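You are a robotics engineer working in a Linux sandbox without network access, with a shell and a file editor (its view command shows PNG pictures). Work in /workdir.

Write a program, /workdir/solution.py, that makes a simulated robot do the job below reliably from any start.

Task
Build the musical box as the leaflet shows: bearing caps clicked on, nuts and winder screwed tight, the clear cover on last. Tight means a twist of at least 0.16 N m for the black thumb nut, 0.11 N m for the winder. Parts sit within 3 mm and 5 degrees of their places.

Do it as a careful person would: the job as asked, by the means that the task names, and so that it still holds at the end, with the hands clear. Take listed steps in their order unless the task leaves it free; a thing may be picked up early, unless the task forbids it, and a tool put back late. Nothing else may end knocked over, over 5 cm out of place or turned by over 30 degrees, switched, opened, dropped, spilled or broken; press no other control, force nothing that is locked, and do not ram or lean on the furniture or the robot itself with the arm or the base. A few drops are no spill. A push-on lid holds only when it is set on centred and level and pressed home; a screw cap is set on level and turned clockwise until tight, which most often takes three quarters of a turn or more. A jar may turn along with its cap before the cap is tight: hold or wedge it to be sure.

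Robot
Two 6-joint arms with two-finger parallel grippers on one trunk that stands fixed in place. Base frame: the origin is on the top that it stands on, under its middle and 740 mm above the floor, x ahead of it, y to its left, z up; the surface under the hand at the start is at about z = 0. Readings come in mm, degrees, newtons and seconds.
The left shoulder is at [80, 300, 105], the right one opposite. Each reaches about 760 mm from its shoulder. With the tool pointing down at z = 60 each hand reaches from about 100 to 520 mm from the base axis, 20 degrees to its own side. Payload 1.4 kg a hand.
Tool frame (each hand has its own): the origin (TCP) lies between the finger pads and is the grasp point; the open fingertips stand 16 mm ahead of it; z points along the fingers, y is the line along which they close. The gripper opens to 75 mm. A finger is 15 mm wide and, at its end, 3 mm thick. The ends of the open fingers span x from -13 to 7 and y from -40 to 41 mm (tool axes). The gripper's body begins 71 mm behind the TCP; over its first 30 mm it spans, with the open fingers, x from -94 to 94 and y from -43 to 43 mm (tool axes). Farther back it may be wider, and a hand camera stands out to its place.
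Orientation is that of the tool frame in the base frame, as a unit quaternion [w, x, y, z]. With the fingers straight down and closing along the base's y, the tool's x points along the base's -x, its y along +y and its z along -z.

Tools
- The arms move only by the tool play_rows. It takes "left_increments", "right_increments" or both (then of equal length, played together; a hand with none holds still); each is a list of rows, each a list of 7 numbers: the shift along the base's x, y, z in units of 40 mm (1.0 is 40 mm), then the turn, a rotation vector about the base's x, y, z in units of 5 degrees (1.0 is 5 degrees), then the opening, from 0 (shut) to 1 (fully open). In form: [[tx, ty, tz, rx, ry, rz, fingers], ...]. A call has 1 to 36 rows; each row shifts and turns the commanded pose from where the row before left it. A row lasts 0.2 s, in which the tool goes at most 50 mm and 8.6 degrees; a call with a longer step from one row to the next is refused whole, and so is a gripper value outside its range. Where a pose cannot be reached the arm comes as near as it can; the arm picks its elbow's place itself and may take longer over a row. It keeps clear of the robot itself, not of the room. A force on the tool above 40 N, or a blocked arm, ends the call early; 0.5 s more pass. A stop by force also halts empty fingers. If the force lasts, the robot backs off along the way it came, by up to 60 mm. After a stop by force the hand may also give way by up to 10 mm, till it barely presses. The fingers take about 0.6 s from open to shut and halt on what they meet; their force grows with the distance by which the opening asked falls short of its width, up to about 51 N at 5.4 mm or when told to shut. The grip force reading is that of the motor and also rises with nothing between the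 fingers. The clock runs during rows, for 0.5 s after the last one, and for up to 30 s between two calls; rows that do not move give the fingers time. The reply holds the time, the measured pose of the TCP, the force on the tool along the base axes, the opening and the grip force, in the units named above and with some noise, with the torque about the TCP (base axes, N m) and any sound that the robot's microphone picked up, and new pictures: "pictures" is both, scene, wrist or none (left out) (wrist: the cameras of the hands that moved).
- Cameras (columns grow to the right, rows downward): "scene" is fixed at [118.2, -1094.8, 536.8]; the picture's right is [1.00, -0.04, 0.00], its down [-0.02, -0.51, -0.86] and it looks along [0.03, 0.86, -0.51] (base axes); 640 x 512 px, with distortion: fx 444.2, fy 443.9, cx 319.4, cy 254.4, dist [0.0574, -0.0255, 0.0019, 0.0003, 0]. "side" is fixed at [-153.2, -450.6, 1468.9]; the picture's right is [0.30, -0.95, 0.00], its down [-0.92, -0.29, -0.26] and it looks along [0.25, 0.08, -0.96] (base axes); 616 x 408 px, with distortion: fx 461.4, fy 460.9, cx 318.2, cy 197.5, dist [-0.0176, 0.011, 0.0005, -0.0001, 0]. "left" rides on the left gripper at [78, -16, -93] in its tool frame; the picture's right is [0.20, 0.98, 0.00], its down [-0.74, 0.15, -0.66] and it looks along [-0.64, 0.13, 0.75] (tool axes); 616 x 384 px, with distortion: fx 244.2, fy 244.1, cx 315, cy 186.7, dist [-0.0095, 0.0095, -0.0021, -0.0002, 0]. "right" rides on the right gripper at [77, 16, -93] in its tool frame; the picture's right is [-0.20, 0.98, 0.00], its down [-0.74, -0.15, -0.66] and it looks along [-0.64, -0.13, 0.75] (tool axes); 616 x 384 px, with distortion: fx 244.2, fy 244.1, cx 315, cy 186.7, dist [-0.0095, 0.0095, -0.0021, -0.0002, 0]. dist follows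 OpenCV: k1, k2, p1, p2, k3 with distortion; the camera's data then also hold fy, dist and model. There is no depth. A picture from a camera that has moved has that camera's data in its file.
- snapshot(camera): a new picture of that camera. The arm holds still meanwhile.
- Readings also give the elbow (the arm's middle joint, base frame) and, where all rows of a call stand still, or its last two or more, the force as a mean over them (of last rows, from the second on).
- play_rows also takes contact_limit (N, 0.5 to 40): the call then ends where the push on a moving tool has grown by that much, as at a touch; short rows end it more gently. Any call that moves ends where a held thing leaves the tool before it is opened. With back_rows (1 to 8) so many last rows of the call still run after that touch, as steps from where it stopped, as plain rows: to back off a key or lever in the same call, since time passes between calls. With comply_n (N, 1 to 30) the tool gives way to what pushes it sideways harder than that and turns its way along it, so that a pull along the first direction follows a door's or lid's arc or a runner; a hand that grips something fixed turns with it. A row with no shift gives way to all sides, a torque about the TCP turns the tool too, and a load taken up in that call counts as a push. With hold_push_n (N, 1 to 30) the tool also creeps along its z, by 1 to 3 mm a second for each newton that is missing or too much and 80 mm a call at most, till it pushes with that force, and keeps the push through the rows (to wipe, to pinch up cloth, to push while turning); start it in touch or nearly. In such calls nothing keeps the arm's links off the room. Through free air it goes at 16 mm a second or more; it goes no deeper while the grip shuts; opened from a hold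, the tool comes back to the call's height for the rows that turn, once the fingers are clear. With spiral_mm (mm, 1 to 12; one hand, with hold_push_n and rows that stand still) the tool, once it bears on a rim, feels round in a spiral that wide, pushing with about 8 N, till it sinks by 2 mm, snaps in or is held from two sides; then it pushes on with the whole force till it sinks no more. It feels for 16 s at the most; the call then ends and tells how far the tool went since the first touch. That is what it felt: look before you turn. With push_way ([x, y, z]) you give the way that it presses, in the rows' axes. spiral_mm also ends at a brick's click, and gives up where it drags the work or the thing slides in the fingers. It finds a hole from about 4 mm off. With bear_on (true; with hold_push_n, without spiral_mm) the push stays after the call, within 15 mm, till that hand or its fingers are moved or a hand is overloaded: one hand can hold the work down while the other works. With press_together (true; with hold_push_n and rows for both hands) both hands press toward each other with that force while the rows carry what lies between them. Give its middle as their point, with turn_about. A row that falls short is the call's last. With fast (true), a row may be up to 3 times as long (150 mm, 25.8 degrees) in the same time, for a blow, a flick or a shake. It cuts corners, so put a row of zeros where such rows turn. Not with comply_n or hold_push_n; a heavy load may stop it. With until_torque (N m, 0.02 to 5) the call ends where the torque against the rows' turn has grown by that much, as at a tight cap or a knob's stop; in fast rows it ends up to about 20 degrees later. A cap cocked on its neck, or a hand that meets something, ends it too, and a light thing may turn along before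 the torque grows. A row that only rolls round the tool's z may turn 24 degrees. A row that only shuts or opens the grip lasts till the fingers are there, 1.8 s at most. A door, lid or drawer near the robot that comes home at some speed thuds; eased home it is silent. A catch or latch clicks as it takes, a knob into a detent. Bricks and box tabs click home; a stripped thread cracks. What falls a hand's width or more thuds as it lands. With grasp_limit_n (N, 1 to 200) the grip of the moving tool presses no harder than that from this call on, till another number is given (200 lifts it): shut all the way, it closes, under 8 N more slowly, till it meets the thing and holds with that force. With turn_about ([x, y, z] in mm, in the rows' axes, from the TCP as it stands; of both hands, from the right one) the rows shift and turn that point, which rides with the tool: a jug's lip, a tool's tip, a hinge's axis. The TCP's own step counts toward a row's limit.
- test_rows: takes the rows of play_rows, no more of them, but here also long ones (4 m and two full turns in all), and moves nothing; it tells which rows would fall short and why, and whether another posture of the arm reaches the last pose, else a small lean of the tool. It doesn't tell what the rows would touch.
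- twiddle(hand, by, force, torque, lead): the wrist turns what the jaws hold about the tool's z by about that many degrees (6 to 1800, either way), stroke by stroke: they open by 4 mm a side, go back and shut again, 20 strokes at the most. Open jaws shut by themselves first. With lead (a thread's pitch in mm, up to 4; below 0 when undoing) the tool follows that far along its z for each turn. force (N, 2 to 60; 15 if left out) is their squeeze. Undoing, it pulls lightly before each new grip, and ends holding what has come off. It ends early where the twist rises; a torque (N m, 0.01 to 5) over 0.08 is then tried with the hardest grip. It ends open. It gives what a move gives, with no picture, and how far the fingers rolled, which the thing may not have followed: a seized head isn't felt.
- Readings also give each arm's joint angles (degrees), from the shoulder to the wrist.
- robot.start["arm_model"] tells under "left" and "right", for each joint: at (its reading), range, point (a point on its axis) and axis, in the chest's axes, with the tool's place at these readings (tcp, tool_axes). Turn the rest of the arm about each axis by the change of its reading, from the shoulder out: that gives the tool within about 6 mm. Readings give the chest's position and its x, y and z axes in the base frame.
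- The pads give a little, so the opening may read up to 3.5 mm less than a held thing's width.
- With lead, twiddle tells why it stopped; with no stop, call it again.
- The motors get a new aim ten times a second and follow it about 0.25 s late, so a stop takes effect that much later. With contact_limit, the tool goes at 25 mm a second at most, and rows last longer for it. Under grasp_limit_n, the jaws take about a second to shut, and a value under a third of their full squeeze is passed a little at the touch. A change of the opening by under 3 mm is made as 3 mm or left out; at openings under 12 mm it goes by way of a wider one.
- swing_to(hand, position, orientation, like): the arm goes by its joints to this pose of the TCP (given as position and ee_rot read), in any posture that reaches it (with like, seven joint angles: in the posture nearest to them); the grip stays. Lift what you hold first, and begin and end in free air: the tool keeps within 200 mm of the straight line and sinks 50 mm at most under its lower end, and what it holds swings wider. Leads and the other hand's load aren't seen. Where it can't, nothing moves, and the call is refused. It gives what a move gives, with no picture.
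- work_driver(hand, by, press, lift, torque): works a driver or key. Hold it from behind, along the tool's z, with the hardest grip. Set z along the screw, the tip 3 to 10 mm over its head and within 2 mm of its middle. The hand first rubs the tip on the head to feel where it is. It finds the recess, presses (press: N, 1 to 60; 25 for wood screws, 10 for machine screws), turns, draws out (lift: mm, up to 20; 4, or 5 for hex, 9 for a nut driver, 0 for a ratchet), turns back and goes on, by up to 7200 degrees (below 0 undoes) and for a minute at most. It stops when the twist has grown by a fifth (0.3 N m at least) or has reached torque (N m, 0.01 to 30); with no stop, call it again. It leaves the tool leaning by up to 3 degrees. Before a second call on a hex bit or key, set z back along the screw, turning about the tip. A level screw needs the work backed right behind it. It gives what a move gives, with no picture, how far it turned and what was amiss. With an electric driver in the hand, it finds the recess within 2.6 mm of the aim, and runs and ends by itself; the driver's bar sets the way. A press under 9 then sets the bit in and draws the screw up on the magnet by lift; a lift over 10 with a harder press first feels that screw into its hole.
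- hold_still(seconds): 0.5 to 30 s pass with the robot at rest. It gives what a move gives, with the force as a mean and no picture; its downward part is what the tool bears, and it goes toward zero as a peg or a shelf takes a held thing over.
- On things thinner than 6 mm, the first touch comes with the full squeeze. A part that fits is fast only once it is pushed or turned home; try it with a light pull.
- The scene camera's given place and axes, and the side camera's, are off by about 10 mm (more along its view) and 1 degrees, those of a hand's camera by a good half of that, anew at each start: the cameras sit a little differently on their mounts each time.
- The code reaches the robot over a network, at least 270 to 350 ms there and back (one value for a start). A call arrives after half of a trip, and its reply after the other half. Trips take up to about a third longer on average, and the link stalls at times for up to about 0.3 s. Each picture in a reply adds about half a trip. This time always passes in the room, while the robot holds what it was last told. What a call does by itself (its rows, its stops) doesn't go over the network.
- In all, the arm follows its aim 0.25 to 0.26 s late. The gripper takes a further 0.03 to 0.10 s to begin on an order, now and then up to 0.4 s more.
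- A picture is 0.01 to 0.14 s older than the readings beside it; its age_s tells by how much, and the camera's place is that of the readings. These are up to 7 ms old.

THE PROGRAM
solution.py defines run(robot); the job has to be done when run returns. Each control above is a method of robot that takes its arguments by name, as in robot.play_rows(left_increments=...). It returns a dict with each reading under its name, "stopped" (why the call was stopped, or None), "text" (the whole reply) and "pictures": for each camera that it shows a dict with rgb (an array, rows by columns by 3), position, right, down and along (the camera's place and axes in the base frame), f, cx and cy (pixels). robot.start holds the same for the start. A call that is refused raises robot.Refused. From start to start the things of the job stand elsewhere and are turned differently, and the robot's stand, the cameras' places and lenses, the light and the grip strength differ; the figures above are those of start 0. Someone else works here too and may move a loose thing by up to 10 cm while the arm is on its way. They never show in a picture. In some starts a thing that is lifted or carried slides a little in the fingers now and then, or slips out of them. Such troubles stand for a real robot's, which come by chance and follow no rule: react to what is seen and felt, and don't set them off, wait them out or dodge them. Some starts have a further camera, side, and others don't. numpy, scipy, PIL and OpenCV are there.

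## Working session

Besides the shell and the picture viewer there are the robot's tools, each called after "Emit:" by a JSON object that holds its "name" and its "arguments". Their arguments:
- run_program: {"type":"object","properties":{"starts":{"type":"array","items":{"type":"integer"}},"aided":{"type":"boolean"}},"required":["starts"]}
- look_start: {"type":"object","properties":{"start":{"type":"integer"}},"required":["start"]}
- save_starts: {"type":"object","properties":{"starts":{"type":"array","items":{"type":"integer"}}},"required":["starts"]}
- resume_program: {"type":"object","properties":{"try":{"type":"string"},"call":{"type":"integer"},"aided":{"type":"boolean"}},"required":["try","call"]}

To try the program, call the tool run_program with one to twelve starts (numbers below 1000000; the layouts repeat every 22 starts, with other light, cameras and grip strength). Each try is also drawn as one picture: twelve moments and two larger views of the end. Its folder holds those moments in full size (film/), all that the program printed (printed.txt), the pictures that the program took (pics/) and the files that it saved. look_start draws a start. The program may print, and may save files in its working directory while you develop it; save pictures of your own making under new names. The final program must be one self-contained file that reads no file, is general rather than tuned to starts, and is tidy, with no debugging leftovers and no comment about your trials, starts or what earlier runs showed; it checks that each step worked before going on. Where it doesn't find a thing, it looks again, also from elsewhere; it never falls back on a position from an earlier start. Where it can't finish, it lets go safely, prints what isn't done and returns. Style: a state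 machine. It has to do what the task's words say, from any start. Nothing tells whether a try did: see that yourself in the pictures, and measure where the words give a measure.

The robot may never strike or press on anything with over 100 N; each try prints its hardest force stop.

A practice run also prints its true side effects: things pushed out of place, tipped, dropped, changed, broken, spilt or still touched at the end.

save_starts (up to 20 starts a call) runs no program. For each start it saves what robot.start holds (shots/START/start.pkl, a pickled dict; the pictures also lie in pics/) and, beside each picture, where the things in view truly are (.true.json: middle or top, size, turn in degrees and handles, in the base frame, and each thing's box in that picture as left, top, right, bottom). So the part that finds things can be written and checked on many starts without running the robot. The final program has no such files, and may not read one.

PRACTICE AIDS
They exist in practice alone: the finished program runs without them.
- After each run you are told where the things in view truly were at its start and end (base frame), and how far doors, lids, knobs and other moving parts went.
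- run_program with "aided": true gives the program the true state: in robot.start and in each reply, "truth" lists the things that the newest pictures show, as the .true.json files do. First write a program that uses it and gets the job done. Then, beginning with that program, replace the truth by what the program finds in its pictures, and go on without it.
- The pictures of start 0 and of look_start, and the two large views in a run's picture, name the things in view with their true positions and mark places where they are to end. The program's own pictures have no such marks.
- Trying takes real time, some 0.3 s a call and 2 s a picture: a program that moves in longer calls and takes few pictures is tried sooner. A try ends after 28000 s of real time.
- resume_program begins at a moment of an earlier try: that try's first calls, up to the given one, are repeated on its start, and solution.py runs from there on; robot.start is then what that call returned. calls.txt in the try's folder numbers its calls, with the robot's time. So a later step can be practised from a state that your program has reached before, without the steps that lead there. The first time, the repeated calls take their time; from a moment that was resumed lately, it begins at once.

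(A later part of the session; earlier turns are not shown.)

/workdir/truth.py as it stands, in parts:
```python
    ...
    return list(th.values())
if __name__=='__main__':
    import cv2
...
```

View /workdir/v/lay0.png

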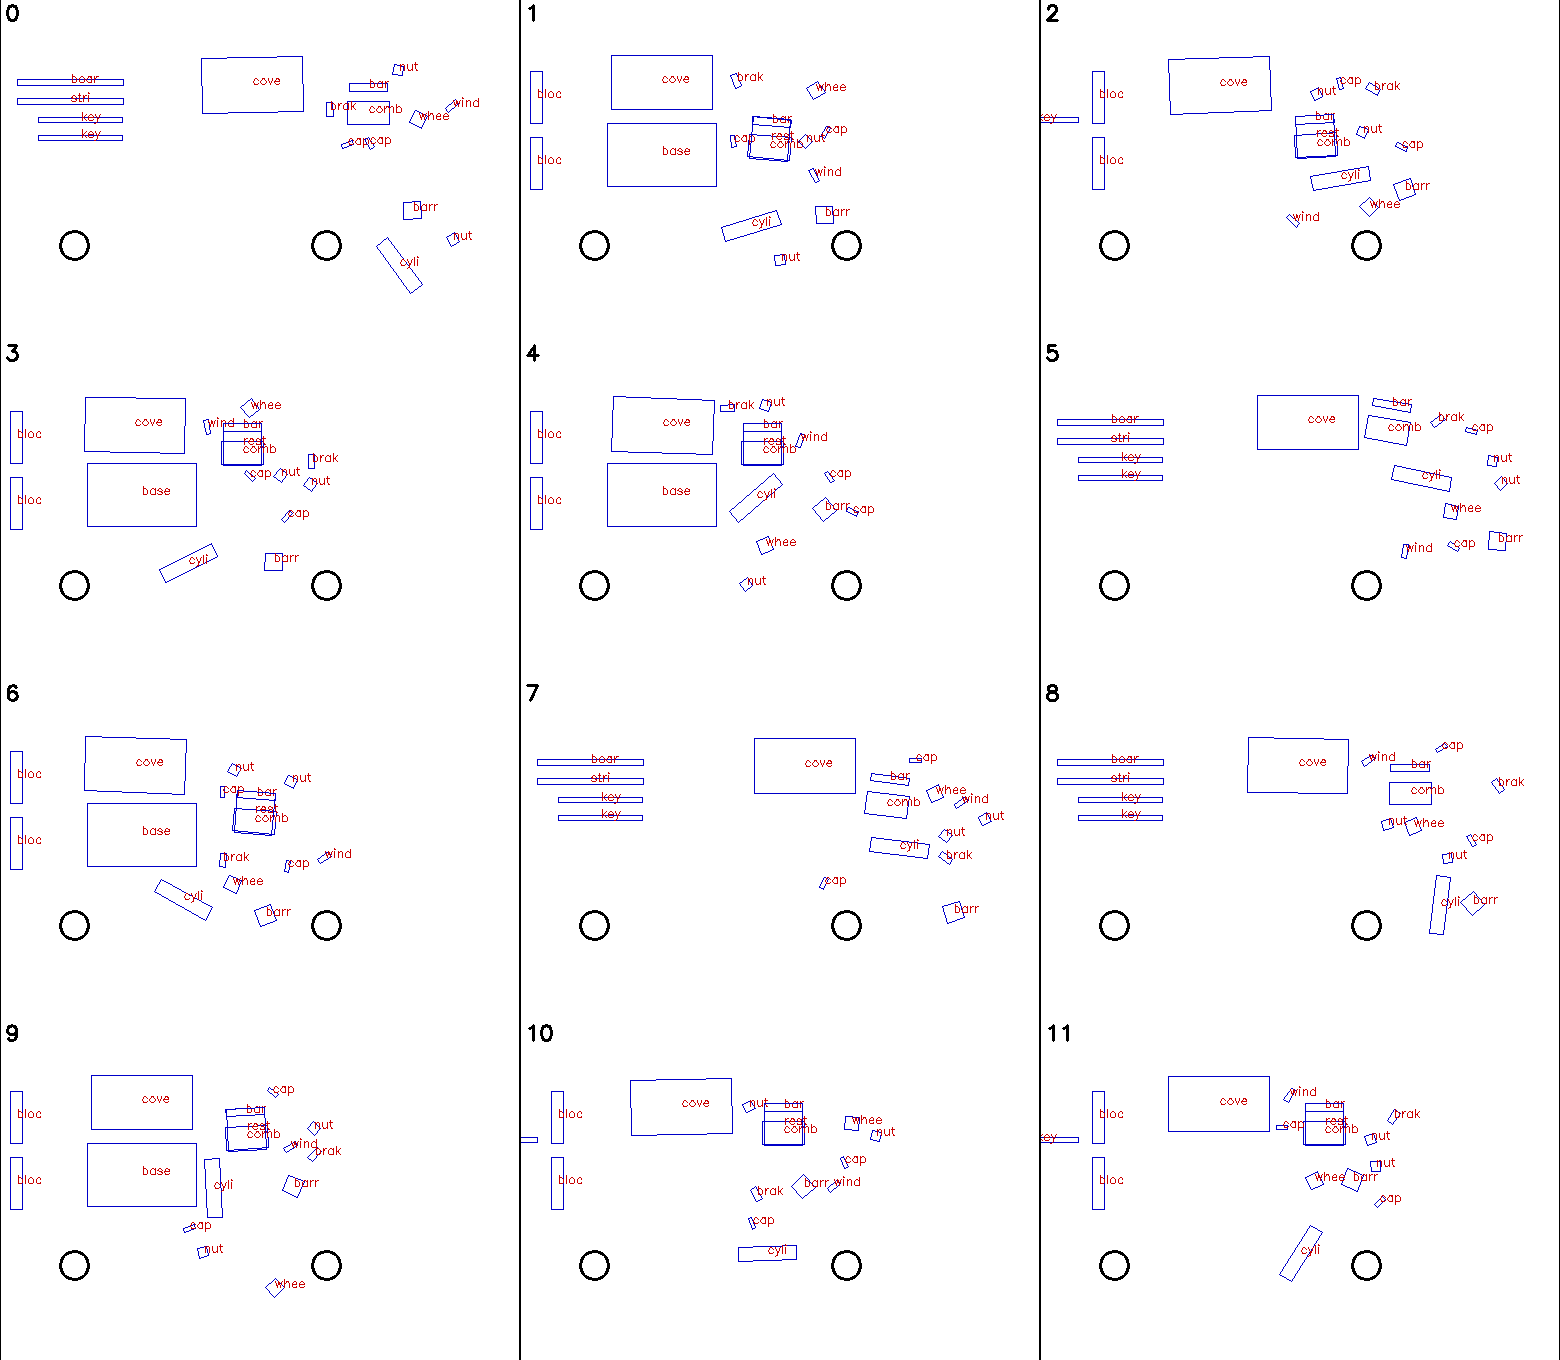

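View /workdir/v/lay1.png

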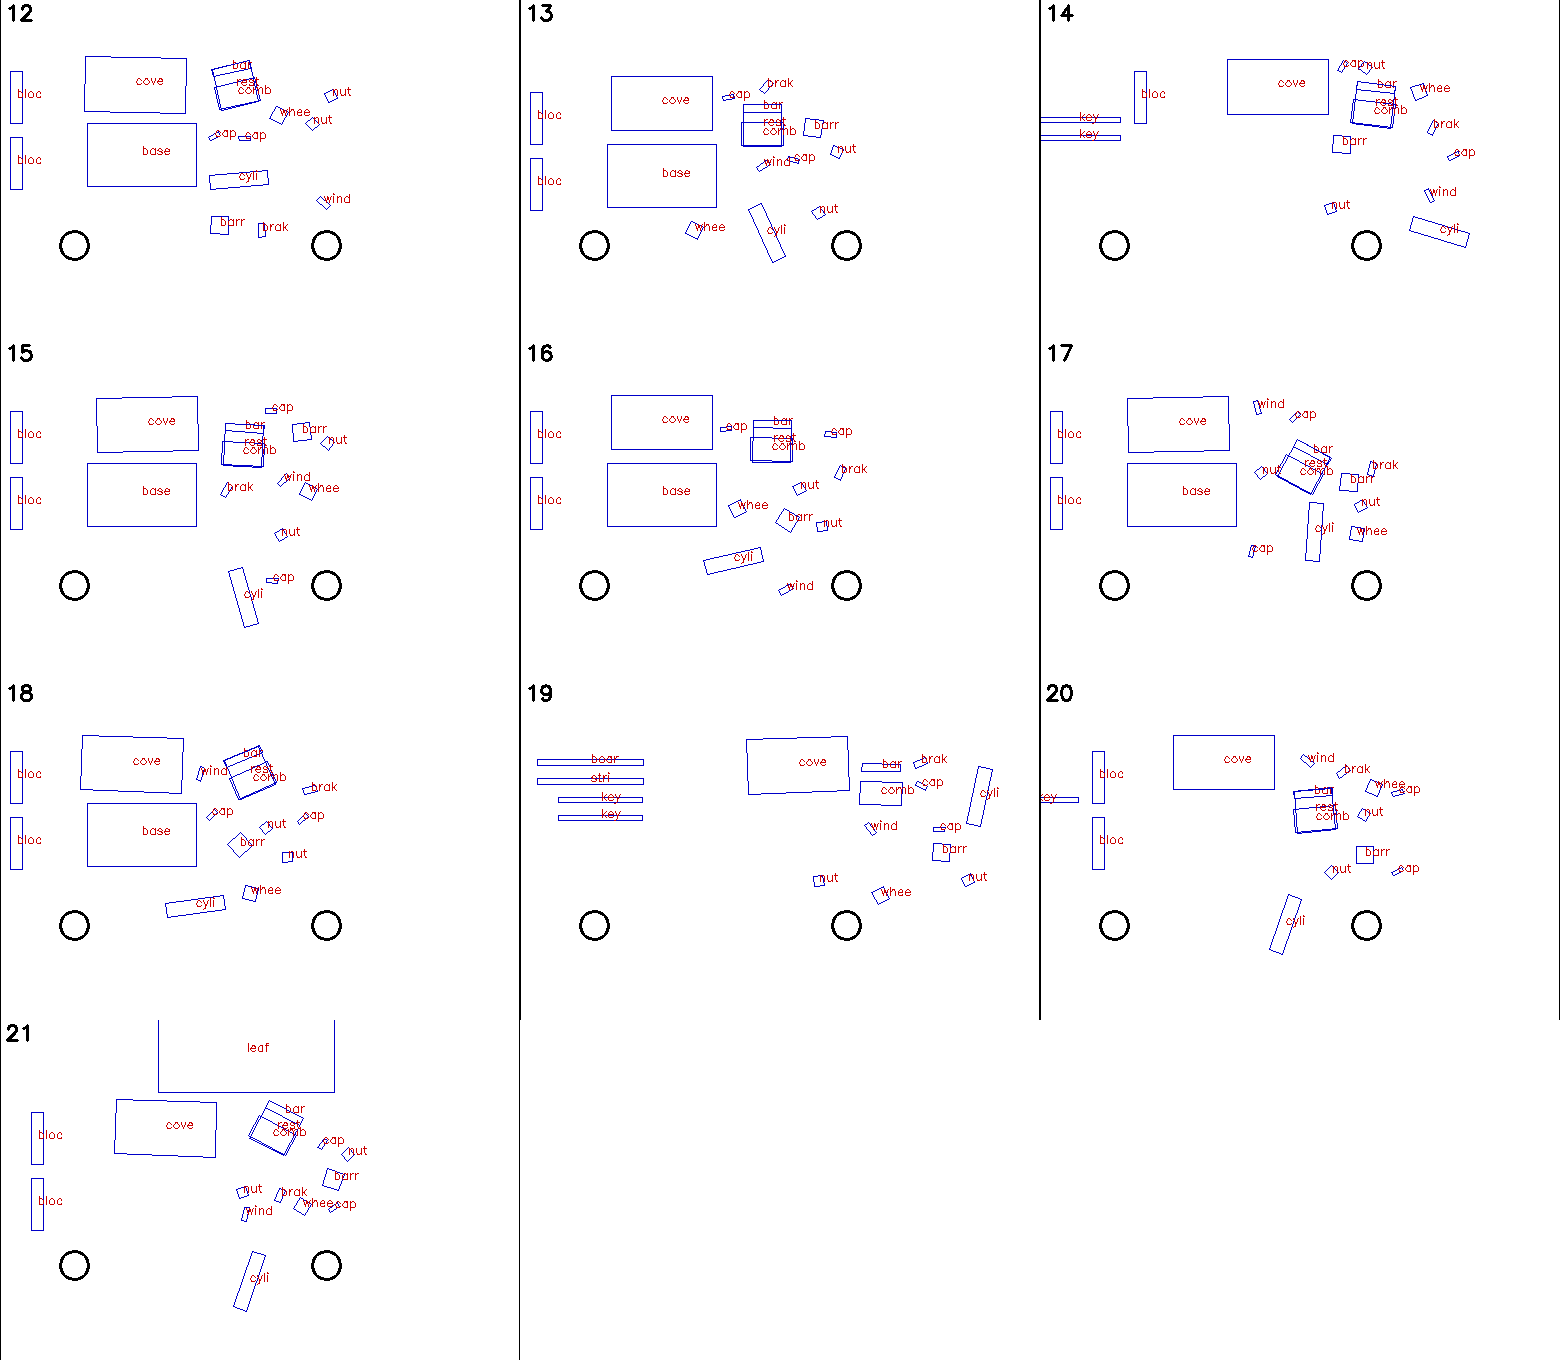

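Emit:
{"name": "look_start", "arguments": {"start": 1}}

```text
t: 0.0
left_position: [399.3, 297.4, 120.4]
left_ee_rot: [0.002, -0.001, 1.0, -0.002]
left_ft_force: [-0.9, -0.2, -0.5]
left_torque: [0.01, -0.01, -0.01]
left_finger_gap: 74.9
left_grasp_force: 0.1
left_joint angles: [0.3, 24.7, 0.0, 75.4, 79.6, 89.8, 0.3]
left_elbow: [189.9, 299.0, 345.0]
right_position: [398.5, -298.0, 130.4]
right_ee_rot: [0.001, 0.001, 1.0, 0.002]
right_ft_force: [-0.2, 0.3, 0.0]
right_torque: [-0.01, -0.02, 0.04]
right_finger_gap: 74.9
right_grasp_force: 0.2
right_joint angles: [0.2, 24.9, 0.0, 72.9, 82.1, 89.8, 0.3]
right_elbow: [191.0, -299.1, 344.9]
chest position: [0.1, 0.0, 105.2]
chest axes: [[1.0, 0.0, 0.0], [0.0, 1.0, 0.0], [0.0, 0.0, 1.0]]
pictures: runs/003_start1/pics/000_scene.png, runs/003_start1/pics/000_right.png, runs/003_start1/pics/000_left.png, runs/003_start1/pics/000_side.png
```

```bash
cd /workdir; python3 -c "
import cv2,numpy as np
a=cv2.imread('runs/003_start1/pics/000_scene.png');b=cv2.imread('runs/003_start1/pics/000_side.png')
b=cv2.resize(b,None,fx=2,fy=2,interpolation=cv2.INTER_CUBIC)
cv2.imwrite('v/a.png',b)
"; ls -R runs
```

```text
runs:
003_start1

runs/003_start1:
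pics

runs/003_start1/pics:
000_left.json
000_left.png
000_right.json
000_right.png
000_scene.json
000_scene.png
000_side.json
000_side.png
```

View /workdir/v/a.png

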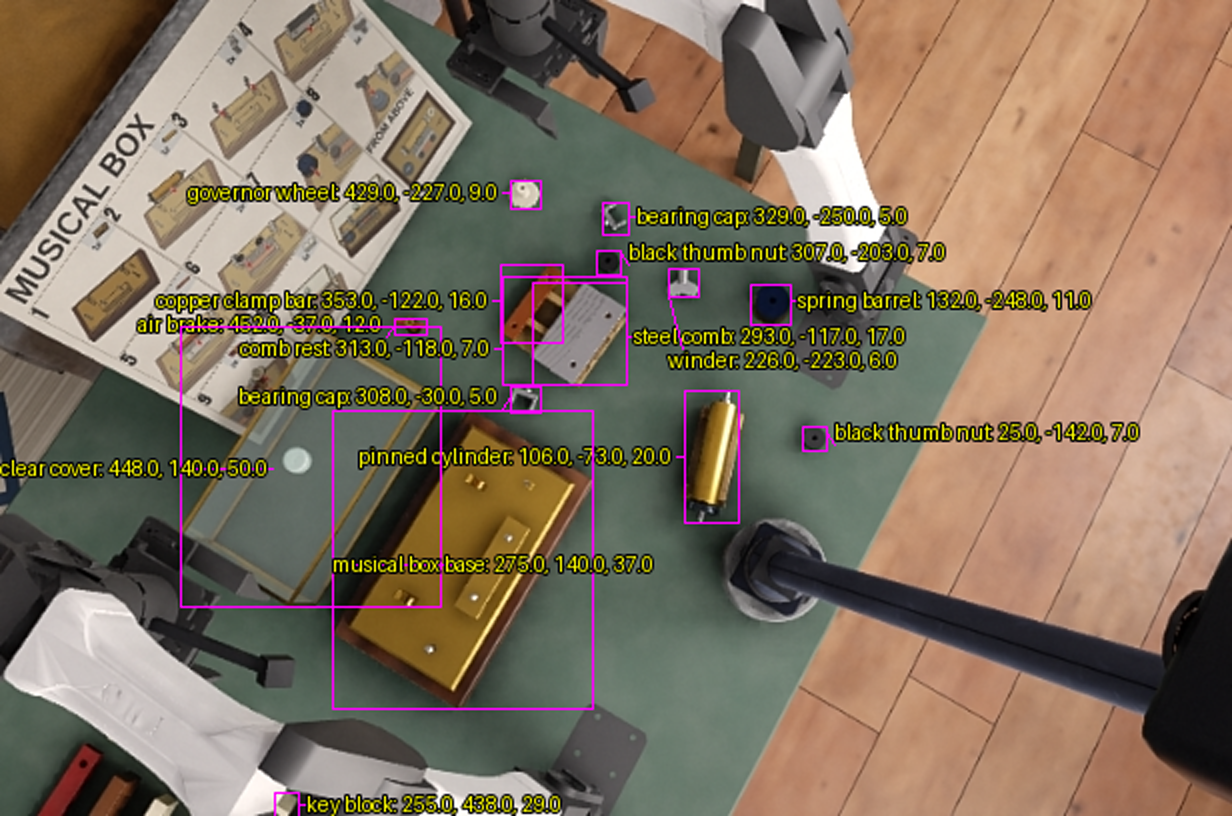

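```bash
cd /workdir; mkdir -p src; cat > src/kin.py <<'E'
import math
import numpy as np
import cv2
from scipy.spatial.transform import Rotation

def rot(v):
    return Rotation.from_rotvec(v).as_matrix()
def rotvec(R):
    return Rotation.from_matrix(R).as_rotvec()
def Rx(d): return rot([math.radians(d),0,0])
def Ry(d): return rot([0,math.radians(d),0])
def Rz(d): return rot([0,0,math.radians(d)])
def pose(R=None,p=None):
    T=np.eye(4)
    if R is not None: T[:3,:3]=R
    if p is not None: T[:3,3]=p
    return T
def inv(T):
    return pose(T[:3,:3].T,-T[:3,:3].T@T[:3,3])
def quat_R(q):
    return Rotation.from_quat([q[1],q[2],q[3],q[0]]).as_matrix()
def R_quat(R):
    q=Rotation.from_matrix(R).as_quat(); return [float(q[3]),float(q[0]),float(q[1]),float(q[2])]
DOWN=np.diag([-1.,1.,-1.])
def tool_R(yaw=0,pitch=0,roll=0):
    "pitch>0: fingers lean forward (away from camera side)"
    return Rz(yaw)@Rx(roll)@Ry(-pitch)@DOWN
J=[0,1,3,4,5,6]
def rod(a,t):
    K=np.array([[0,-a[2],a[1]],[a[2],0,-a[0]],[-a[1],a[0],0]])
    return np.eye(3)+math.sin(t)*K+(1-math.cos(t))*K@K
class Chain:
    def __init__(s,start,hand):
        m=start['arm_model'][hand]
        c=np.array(start['chest position'])
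        s.at=np.array(m['at'])[J]; s.rng=np.array(m['range'])[J]
        s.pt=np.array(m['point'])[J]+c; s.ax=np.array(m['axis'])[J]; s.ax/=np.linalg.norm(s.ax,axis=1)[:,None]
        R=Rotation.from_matrix(np.array(m['tool_axes']).T).as_matrix()
        s.T0=pose(R,np.array(m['tcp'])+c)
    def fk(s,q,full=False):
        R=np.eye(3);p=np.zeros(3);P=[];A=[]
        for i in range(6):
            P.append(R@s.pt[i]+p);A.append(R@s.ax[i])
            Ri=rod(s.ax[i],math.radians(q[i]-s.at[i]))
            p=p+R@(s.pt[i]-Ri@s.pt[i]);R=R@Ri
        T=pose(R,p)@s.T0
        return (T,np.array(P),np.array(A)) if full else T
    def ik(s,T,q0,it=40):
        q=np.array(q0,float)
        for _ in range(it):
            F,P,A=s.fk(q,True)
            e=np.r_[T[:3,3]-F[:3,3],200*rotvec(T[:3,:3]@F[:3,:3].T)]
            if np.abs(e).max()<0.05: break
            Jm=np.vstack([np.cross(A,F[:3,3]-P).T,200*A.T])
            d=np.degrees(np.linalg.solve(Jm.T@Jm+25*np.eye(6),Jm.T@e))
            q=q+d*min(1,25/max(1e-9,np.abs(d).max()))
        return q,float(np.abs(e).max())
    def margin(s,q):
        return float(np.minimum(q-s.rng[:,0],s.rng[:,1]-q).min())
E
cat > t1.py <<'E'
import sys; sys.path.insert(0,'src')
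from kin import *
import pickle
d=pickle.load(open('shots/0/start.pkl','rb'))
C=Chain(d,'right')
d5=pickle.load(open('shots/5/start.pkl','rb'))
print(d5['right_joint angles'],d5['right_position'],C.fk(np.array(d5['right_joint angles'])[J])[:3,3], d5['right_ee_rot'])
for pitch in (-45,-30,-15,0,15,30,45,60,90):
  print('pitch',pitch)
  for z in (10,60,100,140,180,220,300):
    ok=[]
    for r in range(40,760,20):
        q,e=C.ik(pose(tool_R(0,pitch),[60+r,-300,z]),C.at)
        if e<0.5 and C.margin(q)>0: ok.append(r)
    print('  z',z,(ok[0],ok[-1],len(ok)) if ok else None,end=';')
  print()
E
python3 t1.py
```

```text
[-78.2, 16.8, 0.0, 83.8, 79.1, 90.3, -78.1] [86.2, -642.2, 131.9] [  86.66293952 -642.02218191  131.47245726] [-0.002, 0.001, 1.0, -0.004]
pitch -45
  z 10 (40, 220, 10);  z 60 (40, 140, 6);  z 100 None;  z 140 None;  z 180 None;  z 220 None;  z 300 None;
pitch -30
  z 10 (40, 300, 14);  z 60 (40, 240, 11);  z 100 (60, 140, 5);  z 140 None;  z 180 None;  z 220 None;  z 300 None;
pitch -15
  z 10 (40, 380, 18);  z 60 (40, 340, 16);  z 100 (40, 280, 13);  z 140 None;  z 180 None;  z 220 None;  z 300 None;
pitch 0
  z 10 (40, 460, 22);  z 60 (40, 440, 21);  z 100 (40, 400, 19);  z 140 (100, 360, 14);  z 180 (220, 220, 1);  z 220 None;  z 300 None;
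pitch 15
  z 10 (40, 520, 25);  z 60 (40, 500, 24);  z 100 (40, 480, 23);  z 140 (60, 460, 21);  z 180 (100, 420, 17);  z 220 (180, 360, 10);  z 300 None;
pitch 30
  z 10 (60, 600, 28);  z 60 (40, 580, 28);  z 100 (40, 560, 27);  z 140 (60, 540, 25);  z 180 (80, 500, 22);  z 220 (100, 480, 20);  z 300 (240, 340, 6);
pitch 45
  z 10 (140, 660, 27);  z 60 (100, 640, 28);  z 100 (80, 620, 28);  z 140 (40, 600, 29);  z 180 (60, 580, 27);  z 220 (60, 560, 26);  z 300 (120, 480, 19);
pitch 60
  z 10 (280, 700, 22);  z 60 (180, 700, 27);  z 100 (160, 700, 28);  z 140 (120, 680, 29);  z 180 (60, 660, 31);  z 220 (40, 640, 31);  z 300 (60, 580, 27);
pitch 90
  z 10 (520, 740, 12);  z 60 (440, 740, 16);  z 100 (340, 740, 21);  z 140 (300, 740, 23);  z 180 (240, 740, 26);  z 220 (200, 740, 28);  z 300 (120, 700, 30);
```

```bash
cd /workdir; grep -o '"name": "leaflet"[^}]*' shots/*/pics/*.true.json | head -3; cat > src/exp0.py <<'E'
import pickle, time, os
class Hand:
    def __init__(s,robot,name):
        s.robot=robot;s.name=name;s.chain=Chain(robot.start,name);s.update(robot.start);s.grip=1.0
    def update(s,r):
        s.r=r;n=s.name
        s.T=pose(quat_R(r[n+'_ee_rot']),r[n+'_position']);s.q=np.array(r[n+'_joint angles'])[J]
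    def rows(s,rows,**kw):
        r=s.robot.play_rows(**{s.name+'_increments':[[float(v) for v in x] for x in rows]},**kw);s.update(r);return r
    def delta(s,d,w=(0,0,0),step=40,settle=1,**kw):
        d=np.array(d,float);w=np.array(w,float)
        n=max(1,int(math.ceil(max(np.linalg.norm(d)/step,np.linalg.norm(w)/8))))
        rows=[list(d/n/40)+list(w/n/5)+[s.grip]]*n+[[0]*6+[s.grip]]*settle
        while len(rows)>36:
            s.rows(rows[:36]);rows=rows[36:]
        return s.rows(rows,**kw)
    def go(s,T,**kw):
        r=s.delta(T[:3,3]-s.T[:3,3],np.degrees(rotvec(T[:3,:3]@s.T[:3,:3].T)),**kw)
        print(s.name,'err',np.round(s.T[:3,3]-T[:3,3],1),np.round(np.degrees(rotvec(s.T[:3,:3]@T[:3,:3].T)),1),r['stopped'],'q',s.q,r[s.name+'_ft_force'])
        return r
E
cat src/kin.py src/exp0.py > solution.py; cat >> solution.py <<'E'
def run(robot):
    print(os.getcwd(), [m for m in dir(robot) if not m.startswith('_')])
    R=Hand(robot,'right')
    r=R.delta([0,0,0]); print(r['text']); print({k:v for k,v in r.items() if k not in('text','pictures')})
    R.go(pose(tool_R(0,25),[380,-300,200]))
    for y in (-220,-300,-380,-460,-520):
        for (x,z,p) in ((500,230,30),(475,140,30)):
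            if y==-220 and z<150: z=160
            R.go(pose(tool_R(0,p),[x,y,z]),pictures='wrist')
    R.go(pose(tool_R(0,30),[400,-400,200]),pictures='wrist')
    r=R.delta([0,0,0]); print(R.T[:3,3])
    r=R.delta([0,0,0]); print(R.T[:3,3])
    for i in range(5):
        r=R.delta([0,1,0]); print(R.T[:3,3])
    for i in range(5):
        r=R.delta([0,0,1]); print(R.T[:3,3])
    for i in range(8):
        r=R.delta([0,0,-1]); print(R.T[:3,3])
E
```

```text
(no output)
```

Emit:
{"name": "run_program", "arguments": {"starts": [0], "aided": true}}

```text
start 0: the program ran to its end; ended at 48 s after 33 calls; force stops 0; side effects: none; picture: runs/004_start0/film.png
truly, at the start (base frame, mm): pinned cylinder middle [12.0, -473.0, 15.0], turned -144.0 degrees; steel comb middle [375.0, -400.0, 17.0], turned -90.0 degrees; copper clamp bar middle [436.0, -400.0, 16.0], turned -90.0 degrees; spring barrel middle [143.0, -504.0, 11.0], turned 92.0 degrees; governor wheel middle [359.0, -519.0, 9.0], turned 63.0 degrees; air brake middle [383.0, -308.0, 12.0], turned -179.0 degrees; clear cover middle [442.0, -123.0, 50.0], turned -89.0 degrees; bearing cap middle [300.0, -350.0, 5.0], turned -164.0 degrees; bearing cap middle [303.0, -402.0, 5.0], turned 122.0 degrees; black thumb nut middle [74.0, -601.0, 7.0], turned 31.0 degrees; black thumb nut middle [477.0, -471.0, 7.0], turned 171.0 degrees; winder middle [391.0, -599.0, 6.0], turned -48.0 degrees; front strip middle [403.0, 310.0, 12.0], turned -90.0 degrees; fall board middle [447.0, 310.0, 15.0], turned -90.0 degrees; black piano key middle [358.0, 285.0, 15.0], turned -180.0 degrees; black piano key middle [316.0, 285.0, 15.0], turned -180.0 degrees
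truly, at the end (base frame, mm): pinned cylinder middle [12.0, -473.0, 15.0], turned -144.0 degrees; steel comb middle [375.0, -400.0, 17.0], turned -90.0 degrees; copper clamp bar middle [436.0, -400.0, 16.0], turned -90.0 degrees; spring barrel middle [143.0, -504.0, 11.0], turned 92.0 degrees; governor wheel middle [359.0, -519.0, 9.0], turned 63.0 degrees; air brake middle [383.0, -308.0, 12.0], turned -179.0 degrees; clear cover middle [442.0, -123.0, 50.0], turned -89.0 degrees; bearing cap middle [300.0, -350.0, 5.0], turned -164.0 degrees; bearing cap middle [303.0, -402.0, 5.0], turned 122.0 degrees; black thumb nut middle [74.0, -601.0, 7.0], turned 31.0 degrees; black thumb nut middle [477.0, -471.0, 7.0], turned 171.0 degrees; winder middle [391.0, -599.0, 6.0], turned -48.0 degrees; front strip middle [403.0, 310.0, 12.0], turned -90.0 degrees; fall board middle [447.0, 310.0, 15.0], turned -90.0 degrees; black piano key middle [358.0, 285.0, 15.0], turned -180.0 degrees; black piano key middle [316.0, 285.0, 15.0], turned -180.0 degrees
7.0, -471.0, 7.0], 'size': [23.0, 23.0, 13.0], 'yaw': 171.0, 'tilt': 0, 'foot_top_z': [0.0, 13.0]}, {'name': 'winder', 'centre': [391.0, -599.0, 6.0], 'size': [32.0, 12.0, 29.0], 'yaw': -48.0, 'tilt': 106, 'foot_top_z': [-4.0, 15.0]}, {'name': 'front strip', 'centre': [403.0, 310.0, 12.0], 'size': [253.0, 14.0, 24.0], 'yaw': -90.0, 'tilt': 0, 'foot_top_z': [0.0, 24.0]}, {'name': 'fall board', 'centre': [447.0, 310.0, 15.0], 'size': [253.0, 15.0, 30.0], 'yaw': -90.0, 'tilt': 0, 'foot_top_z': [0.0, 30.0]}, {'name': 'black piano key', 'centre': [358.0, 285.0, 15.0], 'size': [12.0, 200.0, 29.0], 'yaw': -180.0, 'tilt': 0, 'foot_top_z': [0.0, 29.0]}, {'name': 'black piano key', 'centre': [316.0, 285.0, 15.0], 'size': [12.0, 200.0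, 29.0], 'yaw': -180.0, 'tilt': 0, 'foot_top_z': [0.0, 29.0]}]}
right err [-0.9 -0.1 -1.1] [ 0.1  0.2 -0.1] None q [-0.1 -1.  89.5 66.8 89.8  0.1] [1.1, -0.3, 0.5]
right err [1.7 0.6 1.2] [ 0.1 -0.3  0.3] None q [11.5 29.2 44.6 76.5 95.6  9.7] [-1.5, -0.2, -1.2]
right err [-1.4 -1.1 -2. ] [-0.1  0.2  0.2] None q [12.1 15.6 81.4 53.7 96.  10.3] [0.7, -0.4, 0.4]
right err [0.8 0.3 2. ] [-0.2 -0.1 -0.5] None q [ 0.2 26.2 49.2 74.5 90.6  0.6] [-1.1, -0.4, -1.2]
right err [-0.1  0.7 -0.6] [ 0.1  0.3 -0.1] None q [ 0.1 13.5 88.3 48.5 90.   0.2] [1.7, 0.1, 0.0]
right err [ 1.  -0.4  0.4] [-0.1 -0.4  0.2] None q [-11.5  28.4  46.2  75.5  84.2 -10.1] [-1.7, 0.8, -0.8]
right err [-1.3  0.5 -0.3] [0.  0.2 0. ] None q [-12.1  15.3  86.1  49.4  84.  -10.6] [1.4, -0.9, 0.7]
right err [14.2 -5.8  4. ] [-1.3 -3.1  0. ] None q [-22.   42.5  21.9  84.1  79.3 -19.3] [1.6, -0.6, -0.9]
right err [-13.7   3.6  -1.7] [ 1.   2.9 -0.3] None q [-23.6  21.3  77.4  56.5  78.8 -20.5] [0.7, -1.1, 0.3]
right err [ -3.   10.2 -14.7] [-0.5 -1.2 -0. ] None q [-28.2  44.   23.   84.7  76.2 -24.8] [-0.8, -0.3, -1.2]
right err [-3.7  2.  -2.2] [0.6 1.6 0.1] None q [-30.6  29.8  65.2  60.3  75.5 -27.5] [0.2, -0.2, 0.9]
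right err [-0.5  0.5 -1.9] [ 0.2 -0.1  0.2] None q [-18.8   2.3  87.6  61.5  80.5 -16.5] [1.0, -0.6, 0.1]
[ 399.5 -399.6  198. ]
[ 399.5 -399.6  198. ]
[ 398.8 -398.3  198. ]
[ 399.2 -397.3  197.7]
[ 399.3 -397.3  198. ]
[ 399.4 -396.2  198.3]
[ 399.4 -394.7  198.5]
[ 399.5 -394.7  199.2]
[ 399.  -394.5  200. ]
[ 399.2 -394.7  201.4]
[ 399.5 -394.7  202.7]
[ 399.1 -394.5  203.4]
[ 398.8 -394.4  202.5]
[ 398.8 -394.3  202.5]
[ 398.2 -394.8  200.4]
[ 398.1 -394.4  199.1]
[ 398.8 -394.1  199.2]
[ 398.6 -394.2  197.5]
[ 398.8 -393.7  197.1]
[ 398.3 -394.4  195.4]
```

```bash
cd /workdir; ls runs/004_start0 runs/004_start0/pics; head -c 1500 runs/004_start0/printed.txt; head -20 runs/004_start0/calls.txt; cat > mont.py <<'E'
import cv2,sys,numpy as np
def mont(ims,cols):
    h=max(i.shape[0] for i in ims);w=max(i.shape[1] for i in ims)
    ims=[cv2.copyMakeBorder(i,0,h-i.shape[0],0,w-i.shape[1],0) for i in ims]
    while len(ims)%cols: ims.append(ims[0]*0)
    return np.vstack([np.hstack(ims[i:i+cols]) for i in range(0,len(ims),cols)])
if __name__=='__main__':
    import argparse,os
    a=argparse.ArgumentParser();a.add_argument('f',nargs='+');a.add_argument('-c',type=int,default=3);a.add_argument('-s',type=float,default=1);a.add_argument('-r',action='store_true');a.add_argument('-b',default=None);a.add_argument('-o',default='v/a.png');a.add_argument('-g',type=float,default=1)
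    a=a.parse_args();ims=[]
    for f in a.f:
        b=a.b
        if ':' in f: f,b=f.split(':')
        i=cv2.imread(f)
        if b: x0,y0,x1,y1=map(int,b.split(','));i=i[y0:y1,x0:x1]
        if a.r: i=i[::-1,::-1]
        i=cv2.resize(i,None,fx=a.s,fy=a.s,interpolation=cv2.INTER_CUBIC if a.s>=1 else cv2.INTER_AREA)
        if a.g!=1: i=((i/255.)**a.g*255).astype(np.uint8)
        cv2.putText(i,os.path.basename(f)[:-4],(3,14),0,0.45,(0,255,255),1)
        ims.append(i)
    cv2.imwrite(a.o,mont(ims,a.c))
E
python3 mont.py -r runs/004_start0/pics/0{04,05,06,07,08,09}_right.png
```

```text
runs/004_start0:
calls.txt
film
film.png
pics
printed.txt
solution.py

runs/004_start0/pics:
000_left.json
000_left.png
000_right.json
000_right.png
000_scene.json
000_scene.png
000_side.json
000_side.png
003_right.json
003_right.png
004_right.json
004_right.png
006_right.json
006_right.png
007_right.json
007_right.png
008_right.json
008_right.png
010_right.json
010_right.png
011_right.json
011_right.png
012_right.json
012_right.png
014_right.json
014_right.png
015_right.json
015_right.png
016_right.json
016_right.png
/workdir/runs/004_start0 ['Refused', 'start']
t: 1.1
left_position: [399.1, 297.9, 124.9]
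left_ee_rot: [0.002, -0.002, 1.0, -0.001]
left_ft_force: [0.0, 0.2, -0.1]
left_mean force: [-0.13, -0.34, 0.01]
left_torque: [-0.02, -0.01, -0.05]
left_finger_gap: 74.9
left_grasp_force: 0.2
left_joint angles: [0.2, 24.8, 0.0, 74.3, 80.7, 89.9, 0.4]
left_elbow: [191.1, 298.8, 345.0]
right_position: [399.2, -298.0, 131.0]
right_ee_rot: [0.003, 0.004, 1.0, 0.001]
right_ft_force: [-0.5, -0.2, 0.0]
right_mean force: [0.12, 0.05, 0.18]
right_torque: [0.03, 0.02, 0.02]
right_finger_gap: 74.9
right_grasp_force: 0.1
right_joint angles: [0.2, 24.9, 0.0, 72.7, 82.1, 89.9, 0.7]
right_elbow: [190.9, -300.1, 344.0]
right joints allow a turn about the tool's z of: [120.0, -120.0]
chest position: [0.0, 0.2, 104.9]
chest axes: [[1.0, 0.0, 0.0], [0.0, 1.0, 0.0], [0.0, 0.0, 1.0]]
{'stopped': None, 't': 1.1, 'left_position': [399.1, 297.9, 124.9], 'left_ee_rot': [0.002, -0.002, 1.0, -0.001], 'left_ft_force': [0.0, 0.2, -0.1], 'left_mean force': [-0.13, -0.34, 0.01], 'left_torque': [-0.02, -0.01, -0.05], 'left_finger_gap': 74.9, 'left_grasp_force': 0.2, 'left_joint angles': [0.2, 24.8, 0.0, 74.3, 80.7, 89.9, 0.4], 'left_elbow': [191.1, 298.8, 345.0], 'right_position': [399.2, -298.0, 131.0], 'right_ee_rot': [0.003, 0.004, 1.0, 0.001], 'right_ft_force': [-0.5, -0.2, 0.0], 'right_mean force': [0.12, 0.05, 0.18], 'right_torque': [0.03, 0.02, 0.02], 'right_finger_gap': 74.9, 'right_grasp_force': 0.1, 'right_joi1 1.1 s play_rows
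2 3.0 s play_rows
3 4.8 s play_rows
4 6.5 s play_rows
5 8.3 s play_rows
6 10.1 s play_rows
7 12.1 s play_rows
8 13.9 s play_rows
9 16.1 s play_rows
10 17.9 s play_rows
11 19.5 s play_rows
12 21.1 s play_rows
13 23.1 s play_rows
14 24.6 s play_rows
15 25.8 s play_rows
16 27.1 s play_rows
17 28.3 s play_rows
18 29.6 s play_rows
19 30.8 s play_rows
20 32.0 s play_rows[ WARN:0@0.032] global loadsave.cpp:275 findDecoder imread_('runs/004_start0/pics/005_right.png'): can't open/read file: check file path/integrity
Traceback (most recent call last):
  File "/workdir/mont.py", line 16, in <module>
    if a.r: i=i[::-1,::-1]
              ~^^^^^^^^^^^
TypeError: 'NoneType' object is not subscriptable
```

```bash
cd /workdir; python3 mont.py -r runs/004_start0/pics/0{03,04,07,08,10,11,12,14,15}_right.png
```

```text
(no output)
```

View /workdir/v/a.png

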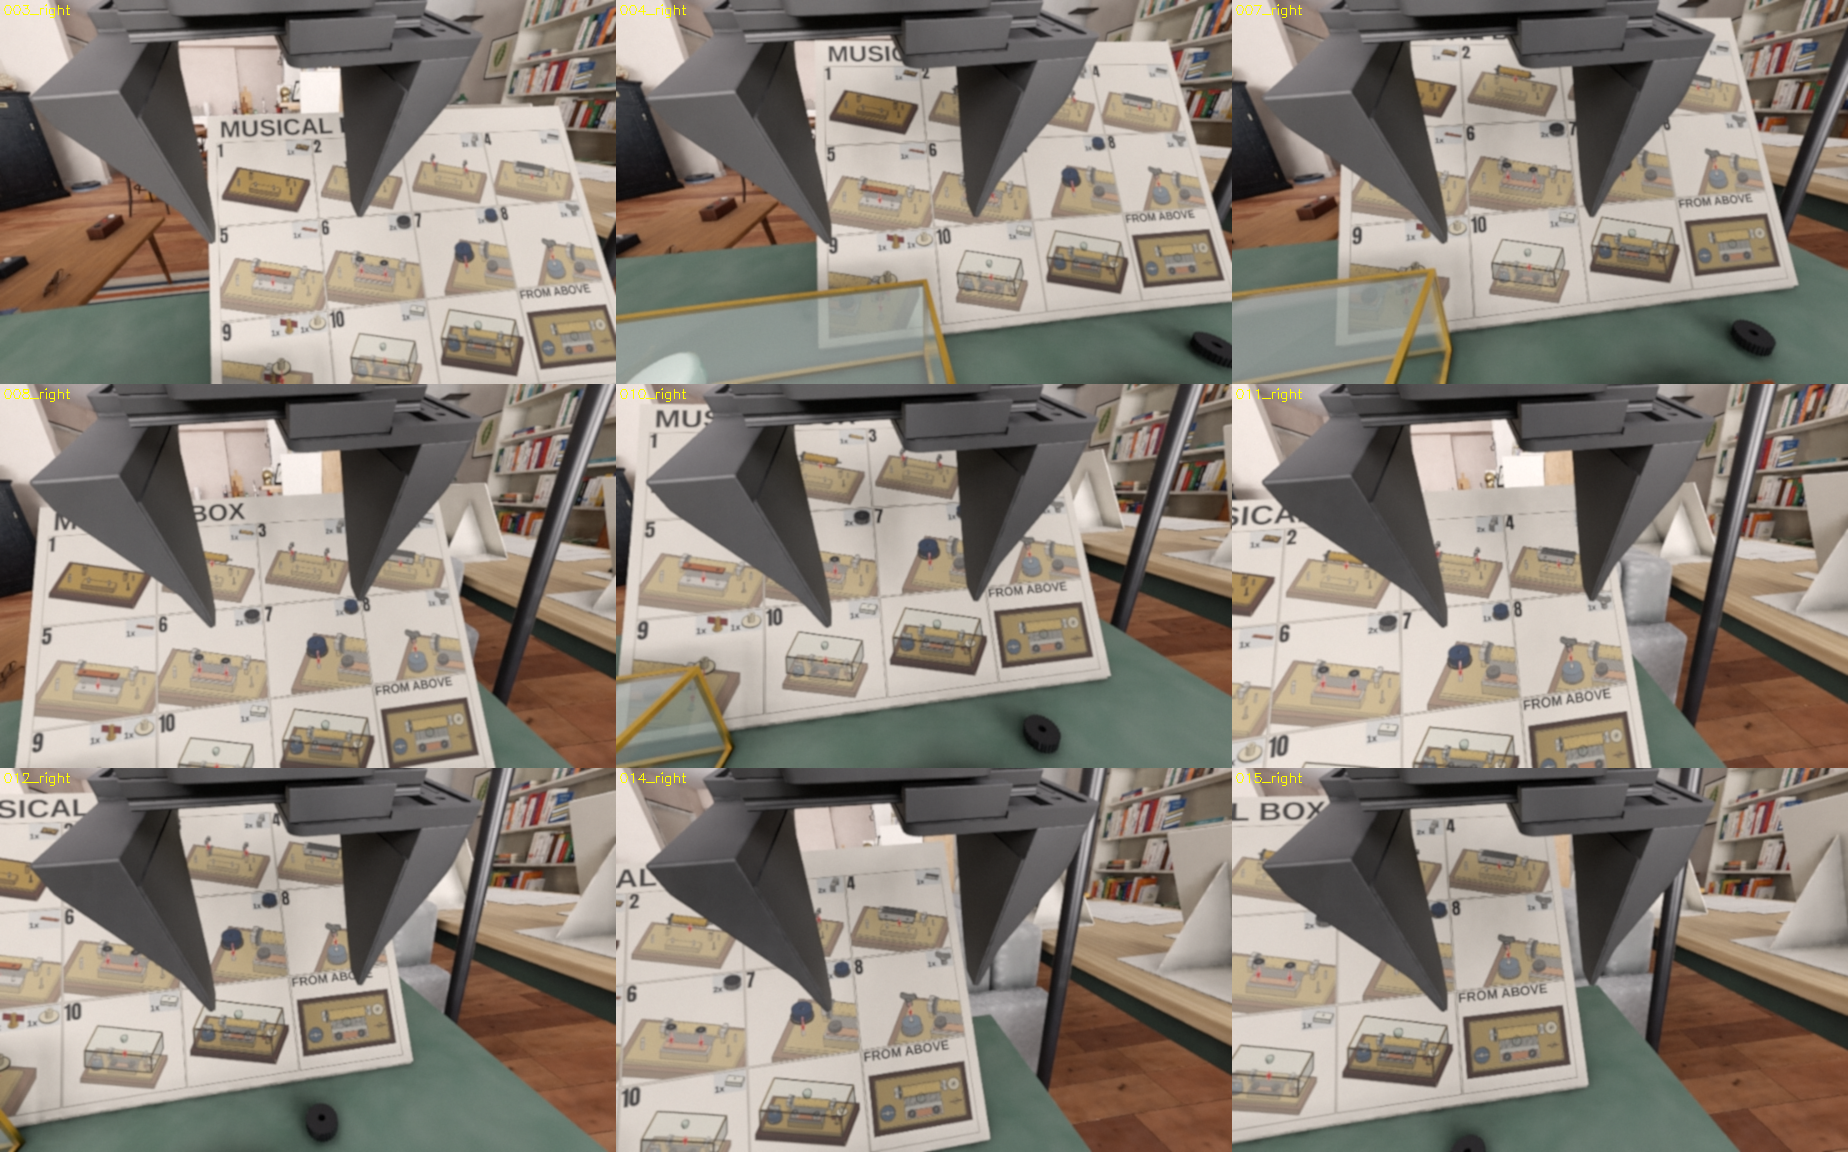

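```bash
cd /workdir; grep -o '"name": "[a-z ]*leaflet"[^}]*' shots/*/pics/*.true.json | head -3; cat shots/*/pics/*.true.json | grep -o '"name": "[a-z ]*"' | sort | uniq -c
cat src/kin.py src/exp0.py > solution.py; cat >> solution.py <<'E'
def run(robot):
    R=Hand(robot,'right')
    R.go(pose(tool_R(0,25),[380,-300,200]))
    # leaflet plane
    for (x,z,p) in ((590,235,45),(565,170,45),(535,120,40),(505,70,25)):
        for y in (-310,-390,-470) if z in(235,120) else (-470,-390,-310):
            if z<125 and y==-310: y=-325
            yaw=math.degrees(math.atan2(y+300,x-60))*0.6
            R.go(pose(tool_R(yaw,p),[x-(15 if y==-470 else 0),y,z]),pictures='wrist')
    R.go(pose(tool_R(0,25),[380,-330,200]))
E
```

```text
shots/21/pics/000_left.true.json:"name": "musical box leaflet", "centre": [569.0, -110.0, 133.0], "size": [420.0, 193.0, 265.0], "yaw": -90.0, "tilt": 0, "foot_top_z": [0.0, 265.0], "box": [-11, 128, 124, 300]
shots/21/pics/000_right.true.json:"name": "musical box leaflet", "centre": [569.0, -110.0, 133.0], "size": [420.0, 193.0, 265.0], "yaw": -90.0, "tilt": 0, "foot_top_z": [0.0, 265.0], "box": [314, 115, 645, 392]
shots/21/pics/000_scene.true.json:"name": "musical box leaflet", "centre": [569.0, -110.0, 133.0], "size": [420.0, 193.0, 265.0], "yaw": -90.0, "tilt": 0, "foot_top_z": [0.0, 265.0], "box": [102, 166, 289, 322]
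    160 "name": "air brake"
    320 "name": "bearing cap"
    116 "name": "black piano key"
    320 "name": "black thumb nut"
    160 "name": "clear cover"
    124 "name": "comb rest"
    160 "name": "copper clamp bar"
     36 "name": "fall board"
     36 "name": "front strip"
    160 "name": "governor wheel"
    240 "name": "key block"
     84 "name": "musical box base"
      4 "name": "musical box leaflet"
    160 "name": "pinned cylinder"
    160 "name": "spring barrel"
    160 "name": "steel comb"
    160 "name": "winder"
```

Emit:
{"name": "run_program", "arguments": {"starts": [22], "aided": true}}

```text
start 22: the program ran to its end; ended at 25 s after 14 calls; force stops 0; side effects: none; picture: runs/005_start22/film.png
truly, at the start (base frame, mm): pinned cylinder middle [12.0, -473.0, 15.0], turned -144.0 degrees; steel comb middle [375.0, -400.0, 17.0], turned -90.0 degrees; copper clamp bar middle [436.0, -400.0, 16.0], turned -90.0 degrees; spring barrel middle [143.0, -504.0, 11.0], turned 92.0 degrees; governor wheel middle [359.0, -519.0, 9.0], turned 63.0 degrees; air brake middle [383.0, -308.0, 12.0], turned -179.0 degrees; clear cover middle [442.0, -123.0, 50.0], turned -89.0 degrees; bearing cap middle [300.0, -350.0, 5.0], turned -164.0 degrees; bearing cap middle [303.0, -402.0, 5.0], turned 122.0 degrees; black thumb nut middle [74.0, -601.0, 7.0], turned 31.0 degrees; black thumb nut middle [477.0, -471.0, 7.0], turned 171.0 degrees; winder middle [391.0, -599.0, 6.0], turned -48.0 degrees; front strip middle [403.0, 310.0, 12.0], turned -90.0 degrees; fall board middle [447.0, 310.0, 15.0], turned -90.0 degrees; black piano key middle [358.0, 285.0, 15.0], turned -180.0 degrees; black piano key middle [316.0, 285.0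, 15.0], turned -180.0 degrees
truly, at the end (base frame, mm): pinned cylinder middle [12.0, -473.0, 15.0], turned -144.0 degrees; steel comb middle [375.0, -400.0, 17.0], turned -90.0 degrees; copper clamp bar middle [436.0, -400.0, 16.0], turned -90.0 degrees; spring barrel middle [143.0, -504.0, 11.0], turned 92.0 degrees; governor wheel middle [359.0, -519.0, 9.0], turned 63.0 degrees; air brake middle [383.0, -308.0, 12.0], turned -179.0 degrees; clear cover middle [442.0, -123.0, 50.0], turned -89.0 degrees; bearing cap middle [300.0, -350.0, 5.0], turned -164.0 degrees; bearing cap middle [303.0, -402.0, 5.0], turned 122.0 degrees; black thumb nut middle [74.0, -601.0, 7.0], turned 31.0 degrees; black thumb nut middle [477.0, -471.0, 7.0], turned 171.0 degrees; winder middle [391.0, -599.0, 6.0], turned -48.0 degrees; front strip middle [403.0, 310.0, 12.0], turned -90.0 degrees; fall board middle [447.0, 310.0, 15.0], turned -90.0 degrees; black piano key middle [358.0, 285.0, 15.0], turned -180.0 degrees; black piano key middle [316.0, 285.0, 15.0], turned -180.0 degrees
right err [-1.   0.  -0.3] [ 0.1  0.2 -0.1] None q [-0.1 -1.1 89.4 66.9 89.9  0.1] [-0.7, -0.2, -0.6]
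right err [1.6 2.8 0.6] [-0.  -0.4  0.1] None q [-0.8 33.  45.2 56.4 89.8 -0.2] [-0.6, 0.7, -1.2]
right err [-0.7 -4.4 -0.7] [-0.   0.1 -0.2] None q [-10.9  36.6  39.   59.7  86.6  -3.5] [2.0, -0.6, 0.8]
right err [ 0.6  0.6 -1.2] [-0.1  0.  -0.2] None q [-19.5  38.8  35.4  61.2  83.9  -6.3] [2.7, -1.0, 1.0]
right err [-1.2  1.8 -0.6] [0.1 0.5 0.1] None q [-20.6  24.8  72.7  38.4  83.3  -6.9] [1.7, 0.0, 0.7]
right err [ 2.8 -0.4  2.2] [ 0.1 -0.3  0.3] None q [-11.   23.5  74.4  36.9  86.2  -3.6] [-0.6, -0.1, -0.6]
right err [-0.8  1.9  0. ] [-0.1  0.1  0. ] None q [-0.9 20.9 78.4 35.8 89.9 -0.2] [-0.2, -0.5, -0.8]
right err [ 0.1 -3.   0.3] [-0.1  0.  -0.6] None q [-3.5 18.5 90.4 31.1 89.4 -1. ] [-0.7, -0.5, 0.9]
right err [-1.3  0.   0.4] [ 0.2 -0.2  0.3] None q [-11.6  19.8  88.7  31.4  86.3  -4. ] [-1.1, -0.4, -0.5]
right err [-0.1 -0.9 -1.2] [-0.1 -0.1 -0.1] None q [-21.9  22.1  85.8  32.4  83.6  -7.7] [0.4, -0.7, -1.0]
right err [2.4 1.3 0.3] [ 0.1  0.1 -0.1] None q [-21.9  30.2  79.5  45.7  86.   -8.4] [-1.4, 0.9, -0.8]
right err [-3.   2.  -2.4] [0.2 0.3 0.3] None q [-11.7  27.3  84.5  43.8  87.7  -4.6] [1.0, 0.0, 0.0]
right err [ 0.6 -1.2  0.7] [-0.1 -0.2 -0.1] None q [-3.4 25.6 86.4 42.8 89.6 -1.3] [-0.1, 1.2, 0.8]
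right err [ 1.4 -1.5  0.6] [-0.4 -0.3 -0.3] None q [-6.  -0.6 88.8 66.6 87.9 -5.3] [-0.3, 0.5, -0.3]
```

```bash
cd /workdir; ls runs/005_start22/pics/*right.png | tail -12 | xargs python3 mont.py -r -c 3
```

```text
(no output)
```

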